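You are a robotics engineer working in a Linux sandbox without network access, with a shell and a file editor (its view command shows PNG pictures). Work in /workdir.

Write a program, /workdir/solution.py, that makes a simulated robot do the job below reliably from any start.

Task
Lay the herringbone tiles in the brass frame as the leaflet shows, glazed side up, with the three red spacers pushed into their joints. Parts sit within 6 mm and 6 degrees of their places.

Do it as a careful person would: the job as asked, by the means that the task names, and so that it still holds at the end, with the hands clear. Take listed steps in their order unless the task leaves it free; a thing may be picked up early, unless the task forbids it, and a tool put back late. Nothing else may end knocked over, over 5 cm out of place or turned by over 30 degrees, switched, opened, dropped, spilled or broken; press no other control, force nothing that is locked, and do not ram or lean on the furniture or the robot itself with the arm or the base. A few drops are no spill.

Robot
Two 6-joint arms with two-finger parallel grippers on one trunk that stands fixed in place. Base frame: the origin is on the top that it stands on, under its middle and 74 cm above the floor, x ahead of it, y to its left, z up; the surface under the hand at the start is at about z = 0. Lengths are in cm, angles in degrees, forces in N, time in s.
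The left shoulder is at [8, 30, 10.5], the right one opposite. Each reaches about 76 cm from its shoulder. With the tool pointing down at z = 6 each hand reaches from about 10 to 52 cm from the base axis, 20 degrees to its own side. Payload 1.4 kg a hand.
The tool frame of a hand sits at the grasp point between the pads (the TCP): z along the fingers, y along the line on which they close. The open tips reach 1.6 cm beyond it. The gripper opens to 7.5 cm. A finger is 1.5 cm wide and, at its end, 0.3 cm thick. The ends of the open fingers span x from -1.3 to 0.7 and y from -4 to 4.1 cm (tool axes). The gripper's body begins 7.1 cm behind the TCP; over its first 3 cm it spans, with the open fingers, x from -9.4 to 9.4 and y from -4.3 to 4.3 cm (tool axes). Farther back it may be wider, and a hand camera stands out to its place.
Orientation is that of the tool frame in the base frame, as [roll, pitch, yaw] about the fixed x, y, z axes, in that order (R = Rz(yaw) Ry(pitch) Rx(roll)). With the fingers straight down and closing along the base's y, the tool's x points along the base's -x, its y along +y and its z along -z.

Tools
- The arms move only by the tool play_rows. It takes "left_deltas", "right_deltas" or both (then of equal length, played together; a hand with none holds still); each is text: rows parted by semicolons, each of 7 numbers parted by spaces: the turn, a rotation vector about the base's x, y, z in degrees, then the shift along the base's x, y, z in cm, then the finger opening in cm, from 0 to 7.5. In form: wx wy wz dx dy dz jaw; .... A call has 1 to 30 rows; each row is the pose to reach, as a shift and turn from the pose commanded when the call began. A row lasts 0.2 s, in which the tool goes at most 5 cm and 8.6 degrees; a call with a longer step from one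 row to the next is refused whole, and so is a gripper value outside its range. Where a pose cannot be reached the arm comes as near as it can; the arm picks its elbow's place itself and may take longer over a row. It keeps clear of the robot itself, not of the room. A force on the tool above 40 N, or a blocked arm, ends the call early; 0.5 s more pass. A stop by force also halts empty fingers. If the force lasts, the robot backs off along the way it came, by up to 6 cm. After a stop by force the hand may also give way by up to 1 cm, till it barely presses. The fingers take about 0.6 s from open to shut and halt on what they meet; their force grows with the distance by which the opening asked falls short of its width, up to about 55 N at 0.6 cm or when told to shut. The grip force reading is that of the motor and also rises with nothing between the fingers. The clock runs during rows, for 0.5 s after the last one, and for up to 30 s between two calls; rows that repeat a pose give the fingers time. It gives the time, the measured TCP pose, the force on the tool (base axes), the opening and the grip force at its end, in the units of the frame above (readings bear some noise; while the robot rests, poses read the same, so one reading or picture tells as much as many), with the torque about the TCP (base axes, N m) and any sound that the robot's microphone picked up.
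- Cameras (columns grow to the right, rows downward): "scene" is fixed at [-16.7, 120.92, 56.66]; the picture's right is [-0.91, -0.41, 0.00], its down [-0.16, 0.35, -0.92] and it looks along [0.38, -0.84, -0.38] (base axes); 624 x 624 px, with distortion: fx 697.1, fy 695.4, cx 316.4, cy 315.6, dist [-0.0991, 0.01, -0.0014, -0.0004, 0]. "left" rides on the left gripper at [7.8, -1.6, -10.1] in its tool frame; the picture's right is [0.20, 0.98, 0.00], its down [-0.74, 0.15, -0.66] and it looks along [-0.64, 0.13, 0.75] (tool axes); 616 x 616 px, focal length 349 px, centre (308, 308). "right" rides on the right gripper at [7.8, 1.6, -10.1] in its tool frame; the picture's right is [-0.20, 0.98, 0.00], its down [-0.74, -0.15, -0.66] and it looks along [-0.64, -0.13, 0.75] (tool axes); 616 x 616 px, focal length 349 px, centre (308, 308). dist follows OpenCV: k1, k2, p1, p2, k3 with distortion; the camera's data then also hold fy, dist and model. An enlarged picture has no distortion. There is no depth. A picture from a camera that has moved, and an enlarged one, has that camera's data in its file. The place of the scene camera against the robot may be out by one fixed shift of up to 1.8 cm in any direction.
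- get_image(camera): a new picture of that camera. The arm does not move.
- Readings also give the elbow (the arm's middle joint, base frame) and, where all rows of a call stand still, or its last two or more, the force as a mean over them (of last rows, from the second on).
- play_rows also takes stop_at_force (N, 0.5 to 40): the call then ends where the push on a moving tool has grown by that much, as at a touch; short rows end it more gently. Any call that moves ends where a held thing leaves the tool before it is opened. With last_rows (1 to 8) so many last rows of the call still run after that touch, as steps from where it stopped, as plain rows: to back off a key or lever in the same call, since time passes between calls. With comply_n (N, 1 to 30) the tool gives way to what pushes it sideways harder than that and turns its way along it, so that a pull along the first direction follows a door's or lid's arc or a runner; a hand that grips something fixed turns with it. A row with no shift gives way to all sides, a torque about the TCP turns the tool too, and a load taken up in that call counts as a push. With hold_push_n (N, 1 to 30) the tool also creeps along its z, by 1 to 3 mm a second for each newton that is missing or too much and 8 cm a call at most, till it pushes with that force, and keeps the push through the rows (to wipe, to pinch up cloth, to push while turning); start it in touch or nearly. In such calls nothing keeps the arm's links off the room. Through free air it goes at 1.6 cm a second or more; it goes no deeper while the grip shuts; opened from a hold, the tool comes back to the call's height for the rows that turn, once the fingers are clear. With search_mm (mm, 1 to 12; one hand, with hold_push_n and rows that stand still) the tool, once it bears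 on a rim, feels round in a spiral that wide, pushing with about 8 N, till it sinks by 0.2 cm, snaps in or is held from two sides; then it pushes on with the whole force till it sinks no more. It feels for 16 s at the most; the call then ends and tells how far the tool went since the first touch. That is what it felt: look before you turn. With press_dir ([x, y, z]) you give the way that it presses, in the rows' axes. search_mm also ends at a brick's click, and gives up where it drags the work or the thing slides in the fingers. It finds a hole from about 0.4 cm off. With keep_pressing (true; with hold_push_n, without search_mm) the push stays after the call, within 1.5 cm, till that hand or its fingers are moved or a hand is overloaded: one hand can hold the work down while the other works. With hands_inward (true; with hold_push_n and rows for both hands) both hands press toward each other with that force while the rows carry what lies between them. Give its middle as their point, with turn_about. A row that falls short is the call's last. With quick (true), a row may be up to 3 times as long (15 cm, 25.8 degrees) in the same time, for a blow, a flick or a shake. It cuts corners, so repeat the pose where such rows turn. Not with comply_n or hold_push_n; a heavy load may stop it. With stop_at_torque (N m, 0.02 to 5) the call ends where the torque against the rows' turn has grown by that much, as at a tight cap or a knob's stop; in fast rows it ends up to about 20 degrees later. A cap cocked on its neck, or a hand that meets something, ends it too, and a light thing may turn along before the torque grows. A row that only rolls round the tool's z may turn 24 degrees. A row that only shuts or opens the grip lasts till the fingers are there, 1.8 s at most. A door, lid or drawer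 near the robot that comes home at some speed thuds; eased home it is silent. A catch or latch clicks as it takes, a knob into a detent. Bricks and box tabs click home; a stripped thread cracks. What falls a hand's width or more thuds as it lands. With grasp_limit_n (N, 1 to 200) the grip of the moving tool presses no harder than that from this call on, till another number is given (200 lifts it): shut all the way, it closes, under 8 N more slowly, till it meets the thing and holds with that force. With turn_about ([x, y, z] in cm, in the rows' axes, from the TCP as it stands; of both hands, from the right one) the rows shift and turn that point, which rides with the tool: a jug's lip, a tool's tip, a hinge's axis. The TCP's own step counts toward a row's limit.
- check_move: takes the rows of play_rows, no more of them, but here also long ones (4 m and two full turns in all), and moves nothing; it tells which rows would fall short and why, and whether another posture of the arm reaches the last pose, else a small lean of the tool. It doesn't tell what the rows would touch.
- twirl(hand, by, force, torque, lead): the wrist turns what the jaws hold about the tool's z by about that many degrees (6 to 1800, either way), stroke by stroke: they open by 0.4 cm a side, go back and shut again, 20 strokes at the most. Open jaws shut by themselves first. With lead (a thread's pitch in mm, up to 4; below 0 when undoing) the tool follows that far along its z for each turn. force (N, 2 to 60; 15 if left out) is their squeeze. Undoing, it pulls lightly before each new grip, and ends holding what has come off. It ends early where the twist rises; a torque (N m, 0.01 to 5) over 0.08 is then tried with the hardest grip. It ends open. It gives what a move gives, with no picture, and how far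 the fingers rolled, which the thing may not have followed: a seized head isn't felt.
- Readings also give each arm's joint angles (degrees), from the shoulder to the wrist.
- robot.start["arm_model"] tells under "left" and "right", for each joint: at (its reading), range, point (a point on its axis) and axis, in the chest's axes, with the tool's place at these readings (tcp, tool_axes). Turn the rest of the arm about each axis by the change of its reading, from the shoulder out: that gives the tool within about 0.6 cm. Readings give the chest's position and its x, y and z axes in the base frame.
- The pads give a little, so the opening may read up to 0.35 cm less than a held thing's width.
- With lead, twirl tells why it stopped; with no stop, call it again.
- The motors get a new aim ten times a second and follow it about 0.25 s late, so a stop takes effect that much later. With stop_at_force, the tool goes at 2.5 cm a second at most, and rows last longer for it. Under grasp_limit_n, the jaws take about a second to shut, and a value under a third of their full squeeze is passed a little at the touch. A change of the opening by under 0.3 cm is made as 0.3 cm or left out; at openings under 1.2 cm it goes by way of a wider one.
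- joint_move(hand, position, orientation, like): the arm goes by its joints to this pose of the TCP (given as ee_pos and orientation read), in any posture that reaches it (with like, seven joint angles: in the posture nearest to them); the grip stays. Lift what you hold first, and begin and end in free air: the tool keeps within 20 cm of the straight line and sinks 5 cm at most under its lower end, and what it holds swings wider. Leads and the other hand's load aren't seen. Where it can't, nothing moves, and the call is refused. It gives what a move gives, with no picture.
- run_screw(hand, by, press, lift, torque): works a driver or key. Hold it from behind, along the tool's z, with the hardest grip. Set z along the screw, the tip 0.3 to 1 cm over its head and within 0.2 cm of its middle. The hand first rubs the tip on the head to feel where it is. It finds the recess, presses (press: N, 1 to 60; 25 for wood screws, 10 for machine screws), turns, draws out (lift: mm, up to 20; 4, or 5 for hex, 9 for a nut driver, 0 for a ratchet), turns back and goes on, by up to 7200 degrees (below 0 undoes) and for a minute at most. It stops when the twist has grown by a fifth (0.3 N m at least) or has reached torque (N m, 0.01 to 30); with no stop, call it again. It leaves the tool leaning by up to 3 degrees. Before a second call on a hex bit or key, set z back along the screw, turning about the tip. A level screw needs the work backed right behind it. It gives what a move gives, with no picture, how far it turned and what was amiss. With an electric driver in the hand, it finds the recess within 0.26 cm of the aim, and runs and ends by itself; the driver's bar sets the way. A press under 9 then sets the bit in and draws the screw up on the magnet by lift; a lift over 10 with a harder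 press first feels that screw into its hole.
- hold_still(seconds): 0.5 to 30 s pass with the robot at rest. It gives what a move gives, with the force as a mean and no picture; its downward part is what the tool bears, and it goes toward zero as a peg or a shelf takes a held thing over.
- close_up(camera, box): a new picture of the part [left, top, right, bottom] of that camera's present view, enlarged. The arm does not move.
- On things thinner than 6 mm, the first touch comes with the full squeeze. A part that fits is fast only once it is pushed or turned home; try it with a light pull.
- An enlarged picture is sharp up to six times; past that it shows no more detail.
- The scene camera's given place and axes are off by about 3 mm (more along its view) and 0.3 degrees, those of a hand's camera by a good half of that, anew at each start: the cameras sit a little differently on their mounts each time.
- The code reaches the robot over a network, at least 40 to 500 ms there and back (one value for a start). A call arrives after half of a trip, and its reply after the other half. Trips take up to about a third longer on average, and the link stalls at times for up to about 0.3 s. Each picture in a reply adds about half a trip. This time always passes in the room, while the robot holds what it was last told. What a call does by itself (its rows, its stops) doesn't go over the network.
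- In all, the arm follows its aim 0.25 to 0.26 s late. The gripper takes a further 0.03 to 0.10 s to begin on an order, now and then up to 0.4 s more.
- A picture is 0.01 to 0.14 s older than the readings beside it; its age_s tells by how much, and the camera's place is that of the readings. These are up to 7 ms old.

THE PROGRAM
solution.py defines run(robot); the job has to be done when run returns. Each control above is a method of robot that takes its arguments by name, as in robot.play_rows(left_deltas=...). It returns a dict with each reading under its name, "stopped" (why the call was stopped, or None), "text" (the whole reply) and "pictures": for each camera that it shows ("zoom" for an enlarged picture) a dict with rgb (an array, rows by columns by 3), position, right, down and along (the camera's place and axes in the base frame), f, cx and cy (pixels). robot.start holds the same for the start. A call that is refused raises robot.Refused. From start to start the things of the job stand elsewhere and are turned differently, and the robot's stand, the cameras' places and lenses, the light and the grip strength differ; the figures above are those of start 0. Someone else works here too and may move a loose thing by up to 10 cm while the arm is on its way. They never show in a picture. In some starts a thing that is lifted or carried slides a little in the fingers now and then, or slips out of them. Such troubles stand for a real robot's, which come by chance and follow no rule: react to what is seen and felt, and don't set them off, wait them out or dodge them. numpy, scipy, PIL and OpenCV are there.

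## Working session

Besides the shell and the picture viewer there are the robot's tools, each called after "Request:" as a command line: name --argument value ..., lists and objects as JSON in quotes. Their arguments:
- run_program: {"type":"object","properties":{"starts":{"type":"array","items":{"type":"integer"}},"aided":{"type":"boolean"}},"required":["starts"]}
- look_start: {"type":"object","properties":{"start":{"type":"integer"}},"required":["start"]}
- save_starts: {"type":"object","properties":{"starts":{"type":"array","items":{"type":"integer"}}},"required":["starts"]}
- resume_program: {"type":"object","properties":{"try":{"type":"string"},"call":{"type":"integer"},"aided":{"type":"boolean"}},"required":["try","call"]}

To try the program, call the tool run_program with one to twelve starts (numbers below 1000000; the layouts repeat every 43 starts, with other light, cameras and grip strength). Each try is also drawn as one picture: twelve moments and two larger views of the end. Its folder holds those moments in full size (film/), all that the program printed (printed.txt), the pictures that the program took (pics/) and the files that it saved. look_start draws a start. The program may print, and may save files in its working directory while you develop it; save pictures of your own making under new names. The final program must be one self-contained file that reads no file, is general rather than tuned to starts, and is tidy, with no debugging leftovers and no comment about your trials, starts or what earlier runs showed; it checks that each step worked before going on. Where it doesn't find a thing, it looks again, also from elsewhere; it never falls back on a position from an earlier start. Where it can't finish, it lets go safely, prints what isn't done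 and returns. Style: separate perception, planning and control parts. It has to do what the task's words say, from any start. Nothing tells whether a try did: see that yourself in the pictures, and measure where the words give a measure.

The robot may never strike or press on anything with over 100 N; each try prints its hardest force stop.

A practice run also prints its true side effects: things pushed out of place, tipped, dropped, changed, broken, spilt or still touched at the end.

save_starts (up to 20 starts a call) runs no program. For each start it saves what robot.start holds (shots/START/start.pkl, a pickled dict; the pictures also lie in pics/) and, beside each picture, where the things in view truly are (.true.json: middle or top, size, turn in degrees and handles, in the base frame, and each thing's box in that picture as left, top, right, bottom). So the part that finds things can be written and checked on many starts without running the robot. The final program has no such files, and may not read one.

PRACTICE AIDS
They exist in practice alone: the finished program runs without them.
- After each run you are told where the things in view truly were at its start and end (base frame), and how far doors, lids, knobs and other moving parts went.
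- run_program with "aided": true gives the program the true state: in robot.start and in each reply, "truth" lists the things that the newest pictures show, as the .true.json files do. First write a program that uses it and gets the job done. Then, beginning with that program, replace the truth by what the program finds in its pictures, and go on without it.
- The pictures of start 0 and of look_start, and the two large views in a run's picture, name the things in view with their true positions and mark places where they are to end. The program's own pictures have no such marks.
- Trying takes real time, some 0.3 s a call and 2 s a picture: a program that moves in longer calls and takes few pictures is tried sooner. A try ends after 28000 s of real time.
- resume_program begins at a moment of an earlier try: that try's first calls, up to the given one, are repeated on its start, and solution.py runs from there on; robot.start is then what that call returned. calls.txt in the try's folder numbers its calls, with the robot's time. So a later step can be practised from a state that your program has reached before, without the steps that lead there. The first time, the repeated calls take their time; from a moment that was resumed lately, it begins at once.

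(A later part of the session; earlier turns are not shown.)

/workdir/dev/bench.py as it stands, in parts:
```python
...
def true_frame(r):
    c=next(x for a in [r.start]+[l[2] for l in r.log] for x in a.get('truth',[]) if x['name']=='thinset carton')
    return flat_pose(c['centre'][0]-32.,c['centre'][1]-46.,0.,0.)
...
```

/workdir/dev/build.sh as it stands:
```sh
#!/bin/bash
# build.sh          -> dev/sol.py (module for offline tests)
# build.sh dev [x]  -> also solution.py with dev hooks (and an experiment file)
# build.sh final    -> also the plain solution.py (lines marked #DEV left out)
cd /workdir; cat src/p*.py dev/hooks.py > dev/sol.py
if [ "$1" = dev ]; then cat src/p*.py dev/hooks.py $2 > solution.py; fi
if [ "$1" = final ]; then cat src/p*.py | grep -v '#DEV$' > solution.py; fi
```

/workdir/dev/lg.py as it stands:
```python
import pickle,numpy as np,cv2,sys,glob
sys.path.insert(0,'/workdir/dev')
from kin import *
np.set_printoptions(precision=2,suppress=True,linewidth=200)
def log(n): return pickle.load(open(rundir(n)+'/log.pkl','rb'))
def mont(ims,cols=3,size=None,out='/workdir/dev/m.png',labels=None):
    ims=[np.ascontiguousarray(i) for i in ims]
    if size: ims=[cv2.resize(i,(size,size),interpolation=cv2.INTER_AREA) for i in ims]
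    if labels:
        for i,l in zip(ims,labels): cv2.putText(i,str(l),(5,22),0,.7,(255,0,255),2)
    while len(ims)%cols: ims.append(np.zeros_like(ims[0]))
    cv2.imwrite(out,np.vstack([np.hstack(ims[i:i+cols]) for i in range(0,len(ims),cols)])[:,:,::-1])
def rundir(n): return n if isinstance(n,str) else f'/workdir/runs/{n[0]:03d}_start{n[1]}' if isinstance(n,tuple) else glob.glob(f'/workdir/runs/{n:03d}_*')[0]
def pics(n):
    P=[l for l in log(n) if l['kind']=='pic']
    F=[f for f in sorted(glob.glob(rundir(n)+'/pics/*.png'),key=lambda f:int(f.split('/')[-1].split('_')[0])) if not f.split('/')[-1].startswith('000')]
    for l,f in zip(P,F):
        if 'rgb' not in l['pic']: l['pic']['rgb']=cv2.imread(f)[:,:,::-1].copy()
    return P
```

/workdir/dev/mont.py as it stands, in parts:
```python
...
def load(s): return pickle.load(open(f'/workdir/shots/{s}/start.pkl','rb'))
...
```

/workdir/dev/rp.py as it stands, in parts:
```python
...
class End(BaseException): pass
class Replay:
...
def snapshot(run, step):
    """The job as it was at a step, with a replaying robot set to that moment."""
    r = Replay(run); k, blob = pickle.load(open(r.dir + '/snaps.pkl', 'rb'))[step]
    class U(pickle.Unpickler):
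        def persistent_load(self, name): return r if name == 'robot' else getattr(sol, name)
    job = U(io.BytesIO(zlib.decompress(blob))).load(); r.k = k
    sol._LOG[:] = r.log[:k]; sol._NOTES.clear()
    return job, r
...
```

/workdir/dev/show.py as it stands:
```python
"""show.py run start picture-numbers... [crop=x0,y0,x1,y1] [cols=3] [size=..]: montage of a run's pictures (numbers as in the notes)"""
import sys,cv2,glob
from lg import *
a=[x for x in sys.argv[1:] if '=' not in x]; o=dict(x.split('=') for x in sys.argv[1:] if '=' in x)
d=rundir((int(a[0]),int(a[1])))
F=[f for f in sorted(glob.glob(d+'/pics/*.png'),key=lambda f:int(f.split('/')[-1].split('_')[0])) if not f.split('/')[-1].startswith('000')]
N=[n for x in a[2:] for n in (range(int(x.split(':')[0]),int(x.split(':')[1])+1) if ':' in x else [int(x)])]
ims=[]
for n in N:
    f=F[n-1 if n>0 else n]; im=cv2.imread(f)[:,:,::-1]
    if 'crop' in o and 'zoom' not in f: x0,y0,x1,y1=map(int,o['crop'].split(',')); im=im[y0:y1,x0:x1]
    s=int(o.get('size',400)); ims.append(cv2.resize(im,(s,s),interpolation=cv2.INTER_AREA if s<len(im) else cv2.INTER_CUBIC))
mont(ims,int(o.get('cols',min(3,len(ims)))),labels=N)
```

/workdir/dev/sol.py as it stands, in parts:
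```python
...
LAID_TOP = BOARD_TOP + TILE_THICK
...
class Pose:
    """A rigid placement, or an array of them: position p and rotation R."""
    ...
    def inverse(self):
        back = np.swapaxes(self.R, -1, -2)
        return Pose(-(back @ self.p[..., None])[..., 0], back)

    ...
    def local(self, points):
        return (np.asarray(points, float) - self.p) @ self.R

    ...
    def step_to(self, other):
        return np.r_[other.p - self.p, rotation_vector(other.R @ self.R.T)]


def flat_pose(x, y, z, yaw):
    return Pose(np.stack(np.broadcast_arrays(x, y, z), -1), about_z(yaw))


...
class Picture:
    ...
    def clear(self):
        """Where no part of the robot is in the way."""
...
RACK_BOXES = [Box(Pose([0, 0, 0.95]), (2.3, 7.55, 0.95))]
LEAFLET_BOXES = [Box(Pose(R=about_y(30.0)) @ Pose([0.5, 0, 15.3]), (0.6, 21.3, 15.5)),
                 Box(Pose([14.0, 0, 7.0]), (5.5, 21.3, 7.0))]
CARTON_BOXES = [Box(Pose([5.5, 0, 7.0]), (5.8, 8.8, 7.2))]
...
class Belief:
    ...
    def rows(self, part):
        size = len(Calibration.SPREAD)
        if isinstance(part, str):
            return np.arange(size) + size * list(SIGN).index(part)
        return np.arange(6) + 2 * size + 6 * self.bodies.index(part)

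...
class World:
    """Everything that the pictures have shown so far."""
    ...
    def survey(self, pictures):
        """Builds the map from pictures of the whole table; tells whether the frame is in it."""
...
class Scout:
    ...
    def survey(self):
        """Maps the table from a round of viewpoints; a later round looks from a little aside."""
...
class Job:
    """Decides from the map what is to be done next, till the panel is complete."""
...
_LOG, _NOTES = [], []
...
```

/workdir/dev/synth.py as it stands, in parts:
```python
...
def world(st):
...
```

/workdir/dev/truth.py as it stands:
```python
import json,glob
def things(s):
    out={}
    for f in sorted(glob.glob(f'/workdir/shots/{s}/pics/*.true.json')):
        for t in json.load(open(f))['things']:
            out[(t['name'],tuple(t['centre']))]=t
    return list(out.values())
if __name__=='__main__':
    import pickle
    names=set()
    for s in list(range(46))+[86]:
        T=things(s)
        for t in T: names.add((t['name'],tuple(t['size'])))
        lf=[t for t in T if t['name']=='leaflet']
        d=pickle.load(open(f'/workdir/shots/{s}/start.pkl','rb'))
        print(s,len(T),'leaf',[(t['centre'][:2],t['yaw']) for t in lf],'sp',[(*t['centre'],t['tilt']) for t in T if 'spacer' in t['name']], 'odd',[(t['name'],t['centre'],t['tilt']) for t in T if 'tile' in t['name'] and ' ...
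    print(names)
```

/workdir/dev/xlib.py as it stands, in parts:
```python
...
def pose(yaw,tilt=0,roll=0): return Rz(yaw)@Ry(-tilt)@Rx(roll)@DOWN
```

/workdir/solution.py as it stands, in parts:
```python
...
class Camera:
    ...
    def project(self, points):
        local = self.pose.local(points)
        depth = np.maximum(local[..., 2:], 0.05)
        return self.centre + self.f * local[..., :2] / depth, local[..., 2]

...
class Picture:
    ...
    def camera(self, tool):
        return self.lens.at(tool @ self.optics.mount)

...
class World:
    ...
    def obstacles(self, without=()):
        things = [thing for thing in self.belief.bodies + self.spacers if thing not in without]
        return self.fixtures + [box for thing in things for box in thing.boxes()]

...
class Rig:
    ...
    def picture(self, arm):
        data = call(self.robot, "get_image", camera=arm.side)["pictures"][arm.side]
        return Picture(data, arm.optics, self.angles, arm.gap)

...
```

```bash
cd /workdir/dev; ./build.sh; cat > t28.py <<'E'
from rp import *
import sys
run,st,step=map(int,sys.argv[1:4])
job,r=snapshot((run,st),step)
w=job.world
orig=World.digest
def dg(self,picture,held=None):
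    ids=set(map(id,self.tiles))
    v,seen=orig(self,picture,held)
    out=[]
    for t in self.tiles:
        z=self.frame.pose.local(t.pose.p)[2]
        if id(t) not in ids or (abs(z-LAID_TOP)>.07 and z>1.8): out.append('%s%s %s tilt %.1f sd %.3f %s'%('NEW '*(id(t) not in ids),t,self.frame.pose.local(t.pose.p),t.pose.tilt,self.belief.covariance[self.belief.rows(t)[2]][self.belief.rows(t)[2]]**.5,t in seen))
    print(r.k,len(seen),out)
    return v,seen
World.digest=dg
for k in range(int(sys.argv[4]) if sys.argv[4:] else 1):
    try: job.step()
    except End as e: print(e); break
    except Setback as e: print(e); break
E
OMP_NUM_THREADS=1 python t28.py 18 9 20
```

```text
727 2 ['square white tile [-7.56 -2.62  2.57] tilt 0.2 sd 0.019 False']
742 9 ['square white tile [-7.56 -2.63  2.57] tilt 0.2 sd 0.019 False']
746 8 ['square white tile [-7.53 -2.65  2.61] tilt 0.1 sd 0.014 True']
752 8 ['square white tile [-7.52 -2.66  2.63] tilt 0.0 sd 0.012 True']
765 10 ['square white tile [-7.52 -2.67  2.63] tilt 0.0 sd 0.012 False']
769 12 ['square white tile [-7.52 -2.67  2.63] tilt 0.0 sd 0.012 False']
```

```bash
cd /workdir/dev; cat > t29.py <<'E'
from rp import *
import sys
run,st=map(int,sys.argv[1:3])
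n=len(pickle.load(open(rundir((run,st))+'/snaps.pkl','rb')))
for step in range(1,min(n,int(sys.argv[3]) if sys.argv[3:] else 40)):
    job,r=snapshot((run,st),step); w=job.world
    out=[]
    for t in w.tiles:
        z=w.frame.pose.local(t.pose.p)[2]; k=w.belief.rows(t)[2]; sd=w.belief.covariance[k,k]**.5
        if min(abs(z-LAID_TOP),abs(t.pose.p[2]-1.1))>.07 or sd>.02: out.append('%s %s tilt %.1f sd %.3f'%(t,w.frame.pose.local(t.pose.p),t.pose.tilt,sd))
    if out: print(step,r.k,round(w.frame.pose.p[2],2),round(w.frame.pose.tilt,2),out)
E
OMP_NUM_THREADS=1 python t29.py 18 9 22; OMP_NUM_THREADS=1 python t29.py 17 0 | cut -c1-250
```

```text
8 253 -0.03 0.25 ['square teal tile [7.63 7.67 2.41] tilt 0.1 sd 0.026', 'square teal tile [ 7.69 -7.68  2.43] tilt 0.1 sd 0.024']
9 302 -0.03 0.24 ['square teal tile [7.65 7.7  2.41] tilt 0.1 sd 0.026', 'square teal tile [ 7.7  -7.66  2.45] tilt 0.1 sd 0.024', 'long white tile [5.09 2.67 2.48] tilt 0.1 sd 0.016']
10 338 -0.03 0.24 ['long white tile [5.08 2.73 2.48] tilt 0.1 sd 0.015']
11 391 -0.04 0.24 ['long white tile [5.05 2.73 2.49] tilt 0.2 sd 0.016']
16 661 -0.04 0.29 ['square teal tile [ 7.76 -7.73  2.4 ] tilt 0.0 sd 0.035', 'long white tile [5.11 2.54 2.43] tilt 0.3 sd 0.025', 'square white tile [ 7.71 -2.48  2.41] tilt 0.1 sd 0.032', 'long teal tile [-2.51 -0.04  2.39] tilt 0.0 sd 0.026', 'long white tile [-5.04 -7.71  2.38] tilt 0.1 sd 0.032', 'square white tile [-7.66 -2.5   2.41] tilt 0.0 sd 0.037']
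17 664 -0.04 0.29 ['square teal tile [ 7.76 -7.73  2.4 ] tilt 0.0 sd 0.035', 'long white tile [5.11 2.54 2.43] tilt 0.3 sd 0.025', 'square white tile [ 7.71 -2.48  2.41] tilt 0.1 sd 0.032', 'long teal tile [-2.51 -0.04  2.39] tilt 0.0 sd 0.026', 'long white tile [-5.04 -7.71  2.38] tilt 0.1 sd 0.032', 'square white tile [-7.66 -2.5   2.41] tilt 0.0 sd 0.037']
18 698 -0.05 0.28 ['square teal tile [ 7.69 -7.71  2.41] tilt 0.1 sd 0.024', 'square white tile [-7.56 -2.61  2.57] tilt 0.2 sd 0.019']
19 701 -0.05 0.28 ['square teal tile [ 7.69 -7.71  2.41] tilt 0.1 sd 0.024', 'square white tile [-7.56 -2.61  2.57] tilt 0.2 sd 0.019']
20 723 -0.05 0.28 ['square teal tile [ 7.69 -7.71  2.41] tilt 0.1 sd 0.024', 'square white tile [-7.56 -2.62  2.57] tilt 0.2 sd 0.019']
21 770 -0.05 0.29 ['square white tile [-7.52 -2.67  2.63] tilt 0.0 sd 0.012']
17 540 -0.02 0.28 ['square white tile [ 7.7  -2.62  2.45] tilt 0.3 sd 0.032', 'square teal tile [ 7.78 -7.68  2.4 ] tilt 0.1 sd 0.036', 'long white tile [5.04 2.59 2.46] tilt 0.1 sd 0.021', 'long teal tile [-2.6  -0.1   2.39] tilt 0.1 sd 0.022', 'lon
18 543 -0.02 0.28 ['square white tile [ 7.7  -2.62  2.45] tilt 0.3 sd 0.032', 'square teal tile [ 7.77 -7.68  2.41] tilt 0.1 sd 0.034', 'long white tile [5.04 2.59 2.46] tilt 0.1 sd 0.021', 'long teal tile [-2.61 -0.1   2.39] tilt 0.1 sd 0.022', 'lon
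19 582 -0.02 0.28 ['square white tile [ 7.68 -2.6   2.47] tilt 0.3 sd 0.024', 'long white tile [5.   2.63 2.49] tilt 0.1 sd 0.016', 'square white tile [-7.59 -2.67  2.4 ] tilt 0.0 sd 0.024']
20 594 -0.03 0.29 ['square white tile [ 7.66 -2.61  2.48] tilt 0.4 sd 0.026', 'long white tile [4.98 2.65 2.5 ] tilt 0.1 sd 0.017', 'long white tile [-5.11 -7.61  2.47] tilt 0.1 sd 0.017', 'square white tile [-7.63 -2.66  2.45] tilt 0.1 sd 0.024']
21 629 -0.04 0.29 ['square white tile [ 7.58 -2.65  2.49] tilt 0.4 sd 0.043', 'long white tile [5.08 2.73 2.53] tilt 0.1 sd 0.035', 'long white tile [-0.21  7.67  2.49] tilt 0.2 sd 0.025', 'long white tile [-5.11 -7.63  2.51] tilt 0.3 sd 0.028', 'squ
22 664 -0.05 0.31 ['square teal tile [7.72 7.76 2.42] tilt 0.2 sd 0.030', 'square white tile [ 7.61 -2.59  2.53] tilt 0.3 sd 0.040', 'square teal tile [ 7.77 -7.7   2.38] tilt 0.4 sd 0.031', 'long white tile [-0.16  7.65  2.57] tilt 0.1 sd 0.029', 'l
23 699 -0.05 0.32 ['square white tile [ 7.6  -2.48  2.55] tilt 0.4 sd 0.046', 'square teal tile [ 7.74 -7.68  2.4 ] tilt 0.5 sd 0.029', 'long white tile [-0.17  7.71  2.5 ] tilt 0.0 sd 0.018', 'long white tile [-5.07 -7.54  2.52] tilt 0.2 sd 0.032', 
24 728 -0.05 0.33 ['square white tile [ 7.55 -2.61  2.53] tilt 0.4 sd 0.013', 'long white tile [-0.17  7.7   2.5 ] tilt 0.1 sd 0.017', 'square white tile [-7.64 -2.68  2.49] tilt 0.2 sd 0.020', 'long teal tile [ 2.59 -5.13  2.45] tilt 0.4 sd 0.036', 
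25 763 -0.07 0.3 ['square white tile [ 7.58 -2.57  2.54] tilt 0.4 sd 0.037', 'long white tile [-0.23  7.62  2.54] tilt 0.1 sd 0.028', 'long teal tile [-7.86  4.92  2.45] tilt 0.4 sd 0.025', 'square white tile [-7.65 -2.69  2.5 ] tilt 0.1 sd 0.020', '
26 800 -0.07 0.3 ['square white tile [ 7.61 -2.69  2.51] tilt 0.0 sd 0.030', 'long white tile [-0.16  7.55  2.49] tilt 0.2 sd 0.038', 'long teal tile [ 2.64 -5.18  2.47] tilt 0.3 sd 0.030', 'long white tile [5.15 2.52 2.51] tilt 0.2 sd 0.030', 'long 
27 805 -0.07 0.3 ['square white tile [ 7.61 -2.69  2.51] tilt 0.0 sd 0.030', 'long white tile [-0.16  7.55  2.49] tilt 0.2 sd 0.038', 'long teal tile [ 2.64 -5.18  2.47] tilt 0.3 sd 0.030', 'long white tile [5.15 2.52 2.51] tilt 0.2 sd 0.030', 'long 
28 843 -0.07 0.31 ['square white tile [ 7.62 -2.68  2.51] tilt 0.0 sd 0.030', 'long white tile [-0.14  7.64  2.42] tilt 0.3 sd 0.026', 'long white tile [5.15 2.52 2.51] tilt 0.2 sd 0.030']
29 878 -0.08 0.32 ['square white tile [ 7.65 -2.62  2.5 ] tilt 0.1 sd 0.037', 'square teal tile [ 7.69 -7.67  2.44] tilt 0.5 sd 0.036', 'square white tile [-7.36 -2.64  2.43] tilt 0.3 sd 0.038', 'long white tile [5.13 2.54 2.53] tilt 0.2 sd 0.027', '
30 888 -0.08 0.32 ['square white tile [ 7.61 -2.59  2.56] tilt 0.2 sd 0.024', 'square white tile [-7.42 -2.61  2.48] tilt 0.3 sd 0.016', 'long white tile [5.12 2.63 2.55] tilt 0.1 sd 0.017', 'long white tile [-5.05 -7.74  2.49] tilt 0.1 sd 0.012', 'l
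```

```bash
cd /workdir/dev; python show.py 18 10 64 65 155 156 157 179 size=420 cols=3; python - <<'E'
from rp import *
r=Replay((18,10))
for k in range(617,628):
    n,kw,x=r.log[k]
    print(k,n,str(kw)[-110:],x.get('left_ee_pos'),x.get('left_wrist_force'),x.get('left_finger_gap'))
for k in range(610,632):
    for t in r.log[k][2].get('truth',[]):
        if 'spacer' in t['name'] and t['centre'][1]>30 and t['centre'][1]<45: print(k,t)
E
```

```text
617 play_rows 4 -1.328 2.600; -0.170 0.198 0.590 -0.221 -0.048 -2.655 2.600; -0.170 0.198 0.590 -0.221 -0.048 -2.655 2.600'} [33.81, 40.15, 4.46] [0.8, 0.2, 0.9] 2.61
618 play_rows {'left_deltas': '-0.178 -0.028 0.113 0.010 0.043 -0.275 2.600; -0.178 -0.028 0.113 0.010 0.043 -0.275 2.600'} [33.81, 40.16, 4.31] [-0.2, -0.1, 0.4] 2.61
619 play_rows {'left_deltas': '-0.178 -0.028 0.113 0.010 0.033 -0.125 2.600; -0.178 -0.028 0.113 0.010 0.033 -0.125 2.600'} [33.83, 40.2, 4.15] [0.0, -0.3, 0.5] 2.61
620 play_rows 009 -1.243 2.600; 0.280 -0.058 -0.200 0.014 0.013 -1.865 2.600; 0.280 -0.058 -0.200 0.014 0.013 -1.865 2.600'} [34.19, 40.03, 4.0] [0.3, 3.1, 8.3] 2.58
621 play_rows {'left_deltas': '0.862 0.966 -0.706 0.019 -0.027 -0.406 2.600; 0.862 0.966 -0.706 0.019 -0.027 -0.406 2.600'} [34.37, 40.14, 3.85] [-0.4, 2.5, 9.1] 2.58
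622 play_rows 'left_deltas': '-0.110 0.038 -0.072 -0.023 -0.048 0.001 2.600; -0.110 0.038 -0.072 -0.023 -0.048 0.001 2.600'} [34.16, 40.05, 2.53] [-0.2, 0.9, 2.4] 2.63
623 play_rows {'left_deltas': '-0.036 0.049 0.119 -0.123 0.083 0.070 2.600; -0.036 0.049 0.119 -0.123 0.083 0.070 2.600'} [34.11, 40.12, 2.51] [0.7, -0.3, 2.0] 2.63
624 play_rows {'left_deltas': '-0.026 0.023 0.077 -0.055 0.012 0.042 2.600; -0.026 0.023 0.077 -0.055 0.012 0.042 2.600'} [34.08, 40.15, 2.52] [-0.7, -0.9, 2.8] 2.63
625 play_rows {'left_deltas': '0.000 0.000 0.000 0.000 0.000 0.000 0.000', 'grasp_limit_n': 200} [33.63, 40.11, 2.59] [-1.0, -1.0, 0.9] 0.0
626 play_rows {'left_deltas': '0.000 0.000 0.000 0.000 0.000 0.000 2.600'} [33.68, 40.18, 2.37] [-1.1, -0.3, 1.3] 2.6
627 play_rows {'left_deltas': '0.321 -0.454 -0.003 0.132 -0.115 0.363 2.600; 0.321 -0.454 -0.003 0.132 -0.115 0.363 2.600'} [33.74, 40.16, 2.46] [0.1, -1.4, 0.4] 2.6
610 {'name': 'red tile spacer', 'centre': [34.3, 38.9, 1.2], 'size': [2.8, 2.8, 2.8], 'yaw': 145.0, 'tilt': 30, 'foot_top_z': [-0.7, 3.1]}
611 {'name': 'red tile spacer', 'centre': [34.3, 38.9, 1.2], 'size': [2.8, 2.8, 2.8], 'yaw': 145.0, 'tilt': 30, 'foot_top_z': [-0.7, 3.1]}
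612 {'name': 'red tile spacer', 'centre': [34.3, 38.9, 1.2], 'size': [2.8, 2.8, 2.8], 'yaw': 145.0, 'tilt': 30, 'foot_top_z': [-0.7, 3.1]}
613 {'name': 'red tile spacer', 'centre': [34.3, 38.9, 1.2], 'size': [2.8, 2.8, 2.8], 'yaw': 145.0, 'tilt': 30, 'foot_top_z': [-0.7, 3.1]}
614 {'name': 'red tile spacer', 'centre': [34.3, 38.9, 1.2], 'size': [2.8, 2.8, 2.8], 'yaw': 145.0, 'tilt': 30, 'foot_top_z': [-0.7, 3.1]}
615 {'name': 'red tile spacer', 'centre': [34.3, 38.9, 1.2], 'size': [2.8, 2.8, 2.8], 'yaw': 145.0, 'tilt': 30, 'foot_top_z': [-0.7, 3.1]}
616 {'name': 'red tile spacer', 'centre': [34.3, 38.9, 1.2], 'size': [2.8, 2.8, 2.8], 'yaw': 145.0, 'tilt': 30, 'foot_top_z': [-0.7, 3.1]}
617 {'name': 'red tile spacer', 'centre': [34.3, 38.9, 1.2], 'size': [2.8, 2.8, 2.8], 'yaw': 145.0, 'tilt': 30, 'foot_top_z': [-0.7, 3.1]}
618 {'name': 'red tile spacer', 'centre': [34.3, 38.9, 1.2], 'size': [2.8, 2.8, 2.8], 'yaw': 145.0, 'tilt': 30, 'foot_top_z': [-0.7, 3.1]}
619 {'name': 'red tile spacer', 'centre': [34.3, 38.9, 1.2], 'size': [2.8, 2.8, 2.8], 'yaw': 145.0, 'tilt': 30, 'foot_top_z': [-0.7, 3.1]}
620 {'name': 'red tile spacer', 'centre': [34.6, 38.9, 1.3], 'size': [2.8, 2.8, 2.8], 'yaw': 145.0, 'tilt': 36, 'foot_top_z': [-0.9, 3.4]}
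621 {'name': 'red tile spacer', 'centre': [34.7, 38.9, 1.3], 'size': [2.8, 2.8, 2.8], 'yaw': 144.0, 'tilt': 43, 'foot_top_z': [-0.8, 3.5]}
622 {'name': 'red tile spacer', 'centre': [34.7, 38.6, 1.3], 'size': [2.8, 2.8, 2.8], 'yaw': 149.0, 'tilt': 100, 'foot_top_z': [-0.7, 3.3]}
623 {'name': 'red tile spacer', 'centre': [34.7, 38.6, 1.3], 'size': [2.8, 2.8, 2.8], 'yaw': 149.0, 'tilt': 100, 'foot_top_z': [-0.7, 3.2]}
624 {'name': 'red tile spacer', 'centre': [34.7, 38.6, 1.3], 'size': [2.8, 2.8, 2.8], 'yaw': 149.0, 'tilt': 99, 'foot_top_z': [-0.7, 3.2]}
625 {'name': 'red tile spacer', 'centre': [34.6, 36.8, 1.4], 'size': [2.8, 2.8, 2.8], 'yaw': 104.0, 'tilt': 180, 'foot_top_z': [0.0, 2.8]}
626 {'name': 'red tile spacer', 'centre': [34.6, 36.6, 1.4], 'size': [2.8, 2.8, 2.8], 'yaw': 108.0, 'tilt': 180, 'foot_top_z': [0.0, 2.8]}
627 {'name': 'red tile spacer', 'centre': [34.6, 36.6, 1.4], 'size': [2.8, 2.8, 2.8], 'yaw': 108.0, 'tilt': 180, 'foot_top_z': [0.0, 2.8]}
628 {'name': 'red tile spacer', 'centre': [34.6, 36.6, 1.4], 'size': [2.8, 2.8, 2.8], 'yaw': 108.0, 'tilt': 180, 'foot_top_z': [0.0, 2.8]}
629 {'name': 'red tile spacer', 'centre': [34.6, 36.6, 1.4], 'size': [2.8, 2.8, 2.8], 'yaw': 108.0, 'tilt': 180, 'foot_top_z': [0.0, 2.8]}
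630 {'name': 'red tile spacer', 'centre': [34.6, 36.6, 1.4], 'size': [2.8, 2.8, 2.8], 'yaw': 108.0, 'tilt': 180, 'foot_top_z': [0.0, 2.8]}
631 {'name': 'red tile spacer', 'centre': [34.6, 36.6, 1.4], 'size': [2.8, 2.8, 2.8], 'yaw': 108.0, 'tilt': 180, 'foot_top_z': [0.0, 2.8]}
```

View /workdir/dev/m.png

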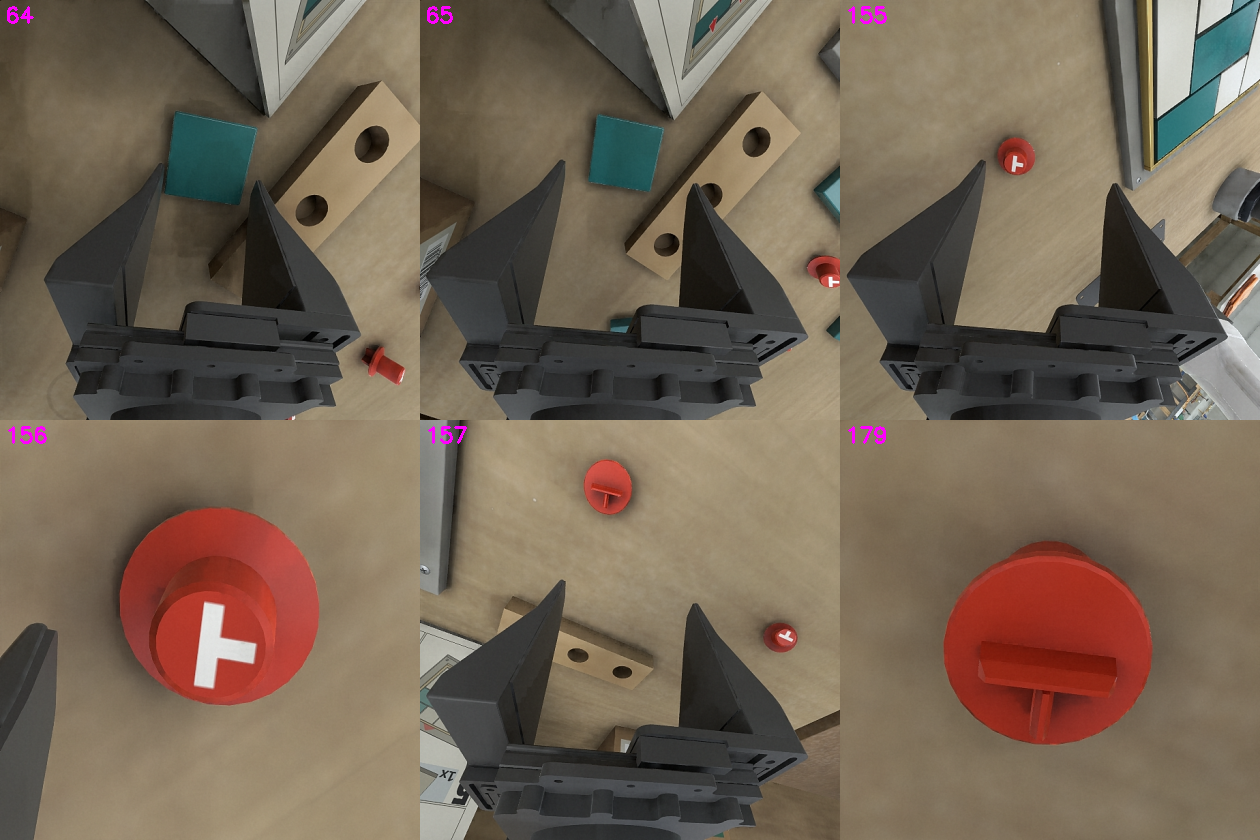

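```bash
cd /workdir/dev; cat > t30.py <<'E'
"""t30.py run start step call: map boxes over the picture of a call (after replaying from step)"""
from rp import *
import sys
ims=[]
for spec in sys.argv[1:]:
    run,st,step,pic=map(int,spec.split(','))
    job,r=snapshot((run,st),step); orig=World.digest; got=[]
    def dg(self,picture,held=None):
        v,seen=orig(self,picture,held)
        if r.index[r.k-1]+1>=pic:
            im=picture.raw.copy() if picture.raw.dtype==np.uint8 else picture.raw.astype(np.uint8)
            im=np.ascontiguousarray(im)
            for b in self.obstacles():
                c=b.corners
                for i,j in itertools.combinations(range(8),2):
                    if bin(i^j).count('1')==1:
                        P=np.linspace(c[i],c[j],30); uv,z=v.camera.project(P)
                        for u in uv[z>1]:
                            if abs(u).max()<3000: cv2.circle(im,(int(u[0]),int(u[1])),1,(255,0,255),-1)
            got.append(im); raise End('x')
        return v,seen
    World.digest=dg
    try:
        for _ in range(3): job.step()
    except (End,Setback) as e: print(e)
    World.digest=orig; ims+=got
mont(ims,min(3,len(ims)))
E
cp ../runs/018_start10/solution.py /tmp/s.py; OMP_NUM_THREADS=1 python t30.py 18,10,12,65 18,10,13,66
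```

```text
x
x
```

View /workdir/dev/m.png

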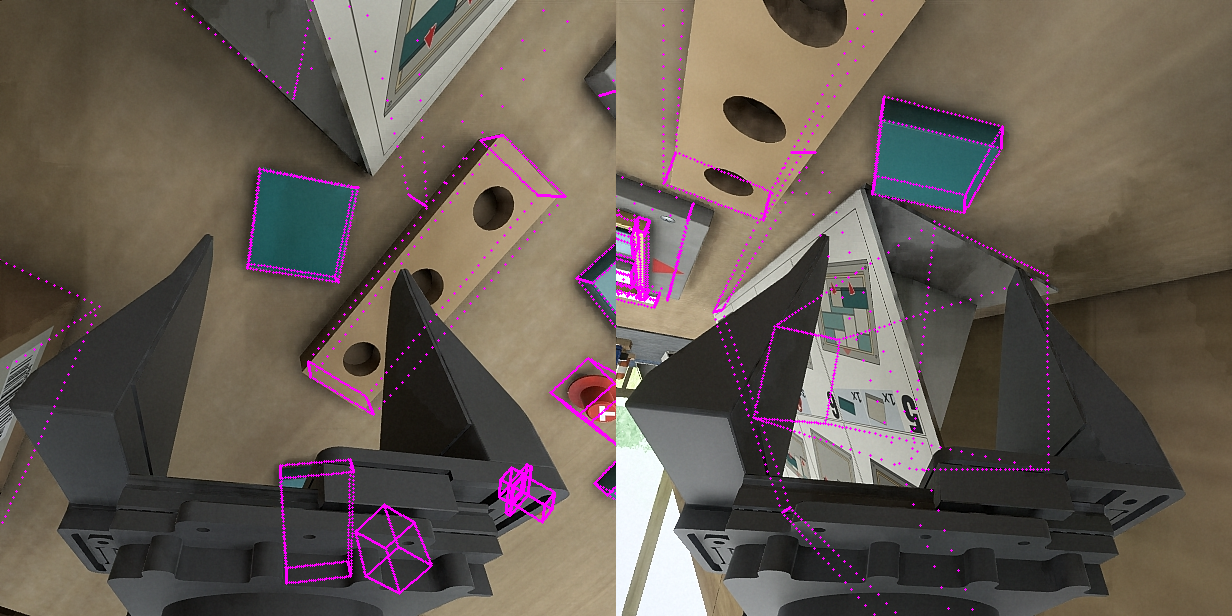

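```bash
cd /workdir/dev; cat sv.py; ls ../runs | tr '\n' ' '; sed -n '60,185p' ../src/p2_pictures.py
```

```text
"""sv.py run starts: replays the survey and compares the map with the truth"""
from rp import *
from bench import true_frame
import time
run=int(sys.argv[1])
for st in sys.argv[2:] or sorted(int(d.split('start')[-1]) for d in glob.glob('/workdir/runs/%03d_*'%run)):
    sol._LOG.clear(); r=Replay((run,int(st))); job=Job(r); t0=time.process_time(); job.scout.survey(); w=job.world
    F=true_frame(r); G=w.frame.pose@F.inverse; T=[]
    for a in [r.start]+[l[2] for l in r.log[:r.k]]:
        for x in a.get('truth',[]):
            if (x['name'].endswith(' tile') or x['name'].endswith('spacer')) and not any(norm(np.array(x['centre'])-y['centre'])<1 for y in T): T.append(x)
    left=list(w.things); E=[]; miss=[]
    for x in T:
        p=G.apply(x['centre']); C=[t for t in left if (str(t).replace('square ','').replace('long ','') in x['name']) and (isinstance(t,Spacer) or t.long==x['name'].startswith('long')) and norm((t.middle-p)[:2])<2.5]
        if C: t=min(C,key=lambda t:norm(t.middle-p)); left.remove(t); E.append(norm((t.middle-p)[:2]))
        else: miss.append((x['name'],x['centre'][:2]))
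    print(st,'cpu %.0f'%(time.process_time()-t0),'frame',F.step_to(w.frame.pose)[[0,1,5]],'fix',len(w.fixtures),'found %d/%d max %.2f'%(len(E),len(T),max(E)),'miss',miss,'false',[(str(t),t.middle[:2].round(),t.sightings) for t in left])
002_start1 005_start4 006_start4 007_start4 008_start10 008_start15 008_start28 008_start36 008_start41 008_start7 009_start4 009_start8 010_start4 011_start4 011_start8 012_start4 012_start8 013_start4 013_start8 014_start4 015_start4 015_start8 016_start0 016_start3 016_start4 016_start8 017_start0 017_start1 017_start2 017_start5 017_start6 017_start7 018_start1 018_start10 018_start12 018_start14 018_start15 018_start16 018_start20 018_start24 018_start36 018_start42 018_start7 018_start9         x, y, w, h, area = stats[k]
        if area >= least_area:
            yield np.argwhere(labels[y:y + h, x:x + w] == k)[:, ::-1] + [x + 0.5, y + 0.5]


class Optics:
    """What is learnt about one hand's camera: its colour cast and how it sits on the gripper."""

    def __init__(self, side):
        self.side, self.gains, self.mount = side, np.ones(3, np.float32), nominal_mount(side)

    def calibrate(self, pictures):
        self.balance_on_wood(pictures)
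        self.aim_at_fingertips([p for p in pictures if p.gap > WIDE_OPEN - 0.05])

    def balance_on_wood(self, pictures):
        logs = np.log(np.vstack([cv2.blur(p.raw[:260], (5, 5))[::4, ::4].reshape(-1, 3) for p in pictures]) + 3.0)
        logs = logs[(logs[:, 1] > np.log(80)) & (logs.max(1) < np.log(250))]
        casts, cast = logs - logs[:, 1:2], WOOD_CAST
        for reach in (0.16, 0.1, 0.06, 0.04):
            near = norm(casts - cast) < reach
            cast = np.median(casts[near], axis=0) if near.sum() > 100 else cast
        self.gains = np.exp(WOOD_CAST - cast).astype(np.float32)

    def aim_at_fingertips(self, pictures):
        """Moves the mount so that the open fingers' tips fall where the pictures show them."""
        nominal = pictures[0].lens.at(nominal_mount(self.side))
        expected = nominal.project(TIP_MARKS)[0]
        found = [[tip for p in pictures if (tip := find_fingertip(p.raw, at)) is not None] for at in expected]
        seen = np.array([np.median(tips, axis=0) if tips else at for tips, at in zip(found, expected)])
        weight = np.array([[2.0 if tips else 0.2] for tips in found])

        def misfit(step):
            pixels = nominal.at(nominal.pose.nudged(step)).project(TIP_MARKS)[0]
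            return np.r_[((pixels - seen) * weight).ravel(), step / np.repeat([0.12, 0.3], 3)]

        self.mount = nominal.pose.nudged(least_squares(misfit, np.zeros(6)).x)


def find_fingertip(rgb, expected):
    """The middle of the last bit of a dark finger, if it stands out from what is behind it."""
    u, v = expected.astype(int)
    grey = cv2.resize(rgb[v - 16:v + 22, u - 20:u + 20].mean(2).astype(np.float32), None, fx=4, fy=4,
                      interpolation=cv2.INTER_CUBIC)
    dark, light = np.percentile(grey[-40:], 12), np.median(grey[:80])
    if light < 1.5 * dark or np.percentile(grey[:24], 5) < (dark + light) / 2:
        return None
    parts = [b for b in blobs(grey < (dark + light) / 2, 1200) if b[:, 1].max() > len(grey) - 2]
    if len(parts) != 1 or not 12 < np.ptp(parts[0][:640, 1]) < 56:
        return None
    return parts[0][:640].mean(0) / 4 + [u - 20, v - 16]


class Picture:
    """A hand camera's picture with the state of the robot at that moment."""

    def __init__(self, data, optics, angles, gap):
        self.raw, self.optics, self.side = np.asarray(data["rgb"]), optics, optics.side
        self.lens = Camera(Pose(), data["f"], (data["cx"], data["cy"]))
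        self.angles, self.q, self.gap = angles, angles[optics.side], gap

    def camera(self, tool):
        return self.lens.at(tool @ self.optics.mount)

    @cached_property
    def rgb(self):
        return cv2.GaussianBlur(self.raw.astype(np.float32), (0, 0), 0.6) * self.optics.gains

    @cached_property
    def tones(self):
        """Red and blue against green, and brightness, as logarithms; blown-out pixels are white."""
        logs = np.log(cv2.GaussianBlur(self.rgb, (0, 0), 0.7) + 3)
        keep = np.clip((252.0 - self.raw.min(2)) / 12, 0, 1).astype(np.float32)
        return (logs[..., 0] - logs[..., 1]) * keep, (logs[..., 2] - logs[..., 1]) * keep, logs[..., 1]

    @cached_property
    def redness(self):
        return self.rgb @ np.array([1, -2, 1], np.float32)

    @cached_property
    def level(self):
        """The brightness of the table, or of the picture where little of the table shows."""
        red, blue, bright = self.tones
        wood = (np.hypot(red - WOOD_CAST[0], blue - WOOD_CAST[2]) < 0.07) & self.clear
        return np.median(bright[wood if wood.sum() > 3000 else self.clear])

    @cached_property
    def colours(self):
        red, blue, bright = self.tones
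        lit = bright > self.level - 0.55
        grey = (red - blue < 0.2) & (red - blue > -0.2) & (np.abs(red) < 0.11)
        return {"teal": (red < -0.16) & (blue > -0.2) & (blue < 0.25) & (bright > np.log(18)),
                "white": grey & lit,
                "bright": grey & (bright > self.level + 0.2),
                "grey": grey,
                "green": red < -0.16,
                "wood": (np.abs(red - WOOD_CAST[0]) < 0.1) & (np.abs(blue - WOOD_CAST[2]) < 0.11),
                "red": (self.redness > 0.3 * self.rgb[..., 1] + 4) & (red > 0.25),
                "brass": (blue < -0.36) & (red < 0.25) & (red > 0.0) & (bright > self.level - 0.9)}

    @cached_property
    def fingers(self):
        mask = np.zeros(self.raw.shape[:2], np.uint8)
        for hull in gripper_hulls(self.gap):
            fill_hull(mask, self.camera(Pose()), hull)
        return grow(mask, int(3 * self.lens.f / 350))

    @cached_property
    def clear(self):
        """Where no part of the robot is in the way."""
        camera = self.camera(tool_pose(self.side, self.q))
        mask = self.fingers.astype(np.uint8)
        ball = unit(grid([-1, 0, 1], [-1, 0, 1], [-1, 0, 1]))
        for side, q in self.angles.items():
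            centres, radii = arm_balls(side, q)
            parts = slice(0, 8 if side == self.side else None)
            for centre, radius in zip(centres[parts], radii[parts]):
                fill_hull(mask, camera, centre + ball * (radius + (0.6 if side != self.side else 1.5)))
            for hull in gripper_hulls(WIDE_OPEN) * (side != self.side):
                fill_hull(mask, camera, tool_pose(side, q).apply(hull))
        return mask == 0


# ======================================================================================
# Perception: things with straight edges
# ======================================================================================
```

```bash
cd /workdir/dev; grep -n "def true_frame" -A8 bench.py; cat > fx.py <<'E'
"""fx.py run,start ...: survey replay; fixtures against the truth"""
from rp import *
from bench import true_frame
from truth import things
import time, resource
def truth_of(r,st):
    g={}
    for a in [r.start]+[l[2] for l in r.log]:
        for x in a.get('truth',[]): g.setdefault(x['name'],x)
    for x in things(st%43): g.setdefault(x['name'],x)
    return g
def errors(w,r,st):
    g=truth_of(r,st); F=true_frame(r); G=w.frame.pose@F.inverse; out=[]
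    for name,B,T in (('leaflet',LEAFLET_BOXES,lambda l:flat_pose(*l['centre'][:2],0,l['yaw']+90)@Pose([-9.65,0,0])),('thinset carton',CARTON_BOXES,lambda c:flat_pose(*c['centre'][:2],0,8)@Pose([-5.5,0,0])),('rack',RACK_BOXES,lambda _:F@Pose([13.8,25.6,0]))):
        b=[b for b in w.fixtures if np.allclose(b.half,B[0].half)]
        if not b: out.append(name[:4]+' MISSING'); continue
        if name not in g and name!='rack': out.append(name[:4]+' no truth'); continue
        out.append('%s %s'%(name[:4],Pose().step_to((G@T(g.get(name))).inverse@b[0].pose@B[0].pose.inverse)[[0,1,5]].round(1)))
    return ' '.join(out)
if __name__=='__main__':
  for spec in sys.argv[1:]:
    run,st=map(int,spec.split(','))
    sol._LOG.clear(); r=Replay((run,st)); job=Job(r); t0=time.process_time(); job.scout.survey(); w=job.world
    print(st,'cpu %.0f'%(time.process_time()-t0),'rss',resource.getrusage(0).ru_maxrss//1024,errors(w,r,st),flush=True)
E
(OMP_NUM_THREADS=1 python fx.py 17,0 17,1 17,2 17,5 17,6 17,7 > a.txt &  OMP_NUM_THREADS=1 python fx.py 16,3 16,4 16,8 18,9 18,10 18,16 > b.txt; wait); cat a.txt b.txt
```

```text
3:def true_frame(r):
4-    c=next(x for a in [r.start]+[l[2] for l in r.log] for x in a.get('truth',[]) if x['name']=='thinset carton')
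5-    return flat_pose(c['centre'][0]-32.,c['centre'][1]-46.,0.,0.)
6-def cases(names,every=1,first=0):
7-    for name in names:
8-        C,optics=pickle.load(open('/workdir/cases/%s.pkl'%name,'rb')); r=Replay(C[0]['run']); F=true_frame(r)
9-        class J: 
10-            class rig: arms={s:type('A',(),dict(optics=o)) for s,o in optics.items()}
11-        for c in map(dict,C[first::every]):
0 cpu 21 rss 511 leaf [0.3 0.  0.1] thin [-0.3  0.6  0.1] rack [-0.2  0.1  0.1]
1 cpu 17 rss 527 leaf [ 0.1  0.1 -0.1] thin [-0.3  0.8  0.9] rack [-0.  -0.1 -1.1]
2 cpu 20 rss 527 leaf [0.1 0.1 0.2] thin [ 0.1  1.2 -0.8] rack [-0.  -0.  -0.8]
5 cpu 21 rss 527 leaf [0.2 0.1 0.1] thin [ 0.   0.7 -1.9] rack [ 0.1  0.1 -0.9]
6 cpu 20 rss 527 leaf [0.1 0.  0.4] thin [-0.2  0.3 -2.6] rack [ 0.1 -0.   0.4]
7 cpu 18 rss 527 leaf [ 0.1 -0.  -0.4] thin [-0.1 -0.   3.6] rack [-0.   0.2 -0.4]
3 cpu 21 rss 543 leaf [ 0.1 -0.1  0.3] thin [-0.1 -0.5  2.3] rack [ 0.1 -0.  -1.7]
4 cpu 20 rss 558 leaf [0.1 0.1 0.9] thin [ 0.   1.4 -0.1] rack [-0.   0.1 -0.1]
8 cpu 22 rss 558 leaf [ 0.1 -0.4  0.1] thin [-0.1 -0.   0.1] rack [ 0.1 -0.5  0.1]
9 cpu 19 rss 558 leaf [ 0.2 -0.1  1.2] thin [-0.1  1.  -0.8] rack [-0.1  0.1 -0.8]
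10 cpu 18 rss 646 leaf [ 0.3 -0.2  0.1] thin [-0.2  0.9 -0.9] rack [-0.2 -0.   2.1]
16 cpu 21 rss 649 leaf [ 0.   0.2 -0.6] thin [ 0.6 -0.2 -2.6] rack [ 0.3 -0.4  0.4]
```

```bash
cd /workdir/dev; cat > t31.py <<'E'
from fx import *
run,st=map(int,sys.argv[1:3])
r=Replay((run,st)); last={}
for k,l in enumerate(r.log[:700]):
    for t in l[2].get('truth',[]):
        if t['name'] in('leaflet','thinset carton') or 'rack' in t['name']:
            v=(t['centre'],t['yaw'],t['tilt'])
            if last.get(t['name'])!=v: print(k,t['name'],v); last[t['name']]=v
for step in (1,5,8,10,11,12,13,20):
    job,r=snapshot((run,st),step); print(step,r.k,errors(job.world,r,st),job.world.frame.pose.p,job.world.frame.pose.yaw)
E
OMP_NUM_THREADS=1 python t31.py 18 10; sed -n '57,73p' ../runs/018_start10/notes.txt | cut -c1-200
```

```text
2 leaflet ([61.8, 16.6, 13.3], -87.0, 0)
56 thinset carton ([67.0, 61.0, 7.0], -82.0, 0)
161 leaflet ([63.5, 16.6, 13.3], -92.0, 0)
1 42 leaf [ 0.3 -0.2  0.1] thin [-0.2  0.9 -0.9] rack [-0.2 -0.   2.1] [34.38 15.29 -0.02] 0.9316147871579665
5 119 leaf [ 0.3 -0.2  0.1] thin [-0.2  0.9 -0.9] rack [-0.2 -0.   2.1] [34.33 15.3  -0.02] 0.9722477077290586
8 159 leaf [ 0.3 -0.2  0.1] thin [-0.2  0.9 -0.9] rack [-0.2 -0.   2.1] [34.3  15.31 -0.02] 0.9493371533099088
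10 179 leaf [ 0.3 -0.2  0.1] thin [-0.2  0.9 -0.9] rack [-0.2 -0.   2.1] [34.31 15.31 -0.02] 0.9458577827019727
11 200 leaf [ 0.3 -0.2  0.1] thin [-0.2  0.9 -0.9] rack [-0.2 -0.   2.1] [34.31 15.31 -0.02] 0.9475435159564222
12 212 leaf [ 0.3 -0.2  0.1] thin [-0.2  0.9 -0.9] rack [-0.2 -0.   2.1] [34.3  15.3  -0.01] 0.9505020159556149
13 224 leaf [ 0.3 -0.2  0.1] thin [-0.2  0.9 -0.9] rack [-0.2 -0.   2.1] [34.3  15.3  -0.01] 0.9509743439309345
20 437 leaf [ 0.3 -0.2  0.1] thin [-0.2  0.9 -0.9] rack [-0.2 -0.   2.1] [34.3  15.3  -0.04] 0.9300301852564159
[161 p49] STEP 9
[161 p49] FETCH square teal tile [62.24 43.49  1.09] [54.24 43.49  1.09] -4.555972647017012
[170 p51] slide: down [-0.28 -0.01 -0.05] [-0.27  0.65  0.15] [-0.21 -0.1  -0.73] [0.9 0.2 1.6]
[170 p51] slide [-8.06  0.04  0.   -0.    0.   -0.  ] [-0.21 -0.1  -0.73] [0.9 0.2 1.6] [62.3  43.45  1.08] [0.26 0.03 0.04]
[172 p52] slide [-7.23 -0.18 -0.    0.    0.    0.  ] [-0.83 -0.09 -0.74] [2.7 0.6 1.8] [61.47 43.67  1.1 ] [-0.52 -0.28  0.05]
[174 p53] slide [-6.1  -0.51 -0.    0.    0.    0.  ] [-0.95 -0.11 -0.74] [2.3 0.2 0. ] [60.35 44.    1.1 ] [-1.2  -0.32  0.07]
[176 p54] slide [-4.62 -0.71 -0.    0.   -0.    0.  ] [-0.67  0.   -0.54] [2.  0.5 0.8] [58.86 44.2   1.1 ] [-2.   -0.22 -0.2 ]
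[179 p55] STEP 10
[179 p55] FETCH square teal tile [58.98 44.14  1.1 ] [54.28 42.43  1.1 ] -1.3459977610066016
[188 p57] slide: down [-0.09 -0.04 -0.02] [-0.16  0.61 -0.07] [-0.04 -0.03 -0.72] [3.  0.2 4.1]
[188 p57] slide [-4.68 -1.73  0.    0.    0.    0.  ] [-0.04 -0.03 -0.72] [3.  0.2 4.1] [58.96 44.16  1.1 ] [0.09 0.02 0.02]
[190 p58] slide [-3.96 -1.31  0.    0.    0.   -0.  ] [-0.98 -0.34 -0.78] [2.4 1.5 2. ] [58.24 43.75  1.1 ] [-0.4   0.04  0.09]
[192 p59] slide [-2.43 -0.85  0.    0.   -0.    0.  ] [-0.93 -0.37 -0.74] [2.3 0.3 0.5] [56.71 43.28  1.1 ] [-0.77  0.06  0.08]
[194 p60] slide [-0.96 -0.4   0.    0.   -0.    0.  ] [-0.93 -0.41 -0.72] [ 1.8 -0.2  0.8] [55.24 42.83  1.1 ] [-1.13  0.12  0.09]
[196 p61] slide [-0.38 -0.18  0.    0.    0.   -0.  ] [-0.96 -0.4  -0.75] [2.3 1.  0.9] [54.66 42.62  1.1 ] [-1.51  0.13  0.09]
[200 p62] STEP 11
[202 p63] plan square teal tile [54.65 42.82  1.1 ] 0 left -22.0 5.35 5.21 True [42.09  7.77  3.07] 5.6
```

```bash
cd /workdir/dev; python - <<'E'
from rp import *
r=Replay((18,10))
for k in range(146,164):
    n,kw,x=r.log[k]
    L=[(t['centre'],t['yaw']) for t in x.get('truth',[]) if t['name']=='leaflet']
    print(k,n,len(kw.get('left_deltas','').split(';')),x.get('left_ee_pos'),x.get('left_orientation'),x.get('left_wrist_force'),x.get('stopped'),L)
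E
python show.py 18 10 47 48 49 size=420
```

```text
146 play_rows 3 [42.64, 11.47, 4.57] [177.4, 1.3, 88.4] [-0.7, -0.2, -0.3] None [([61.8, 16.6, 13.3], -87.0)]
147 get_image 1 None None None None [([61.8, 16.6, 13.3], -87.0)]
148 play_rows 2 [42.64, 11.52, 4.26] [177.6, 1.2, 88.4] [-4.2, 2.0, -0.4] None [([61.8, 16.6, 13.3], -87.0)]
149 play_rows 2 [42.48, 11.46, 4.21] [177.6, 0.7, 88.3] [-4.8, 3.5, -2.4] None [([61.8, 16.6, 13.3], -87.0)]
150 play_rows 2 [42.5, 11.53, 4.23] [177.6, 0.8, 88.7] [-0.9, 1.7, -1.1] None [([61.8, 16.6, 13.3], -87.0)]
151 get_image 1 None None None None [([61.8, 16.6, 13.3], -87.0)]
152 play_rows 1 [42.5, 11.51, 4.24] [177.6, 0.8, 88.7] [0.3, 0.2, -0.9] None [([61.8, 16.6, 13.3], -87.0)]
153 play_rows 1 [42.5, 11.51, 4.24] [177.6, 0.8, 88.7] [0.5, 0.8, 0.3] None [([61.8, 16.6, 13.3], -87.0)]
154 play_rows 3 [42.54, 11.51, 5.16] [177.8, 0.7, 88.7] [-0.2, 0.2, -0.6] None [([61.8, 16.6, 13.3], -87.0)]
155 play_rows 4 [42.47, 11.6, 8.49] [177.9, 0.6, 88.7] [-0.1, -0.9, -1.4] None [([61.8, 16.6, 13.3], -87.0)]
156 get_image 1 None None None None [([61.8, 16.6, 13.3], -87.0)]
157 play_rows 10 [21.93, -4.93, 6.32] [-178.9, 2.2, 145.7] [2.4, -2.8, 0.5] None [([61.8, 16.6, 13.3], -87.0)]
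158 play_rows 5 [21.91, -4.82, 10.94] [-178.8, 2.4, 146.2] [0.1, 0.0, -0.5] None [([61.8, 16.6, 13.3], -87.0)]
159 play_rows 19 [55.7, 41.07, 18.61] [178.5, 33.1, -169.2] [-0.9, -0.5, 0.1] None [([61.8, 16.6, 13.3], -87.0)]
160 get_image 1 None None None None [([61.8, 16.6, 13.3], -87.0)]
161 play_rows 5 [62.34, 44.15, 8.41] [178.5, 39.8, -168.9] [0.9, 0.1, 1.6] None [([63.5, 16.6, 13.3], -92.0)]
162 get_image 1 None None None None [([63.5, 16.6, 13.3], -92.0)]
163 play_rows 4 [62.6, 43.43, 4.26] [178.2, 38.7, -169.3] [0.5, 0.5, 1.8] None [([63.5, 16.6, 13.3], -92.0)]
```

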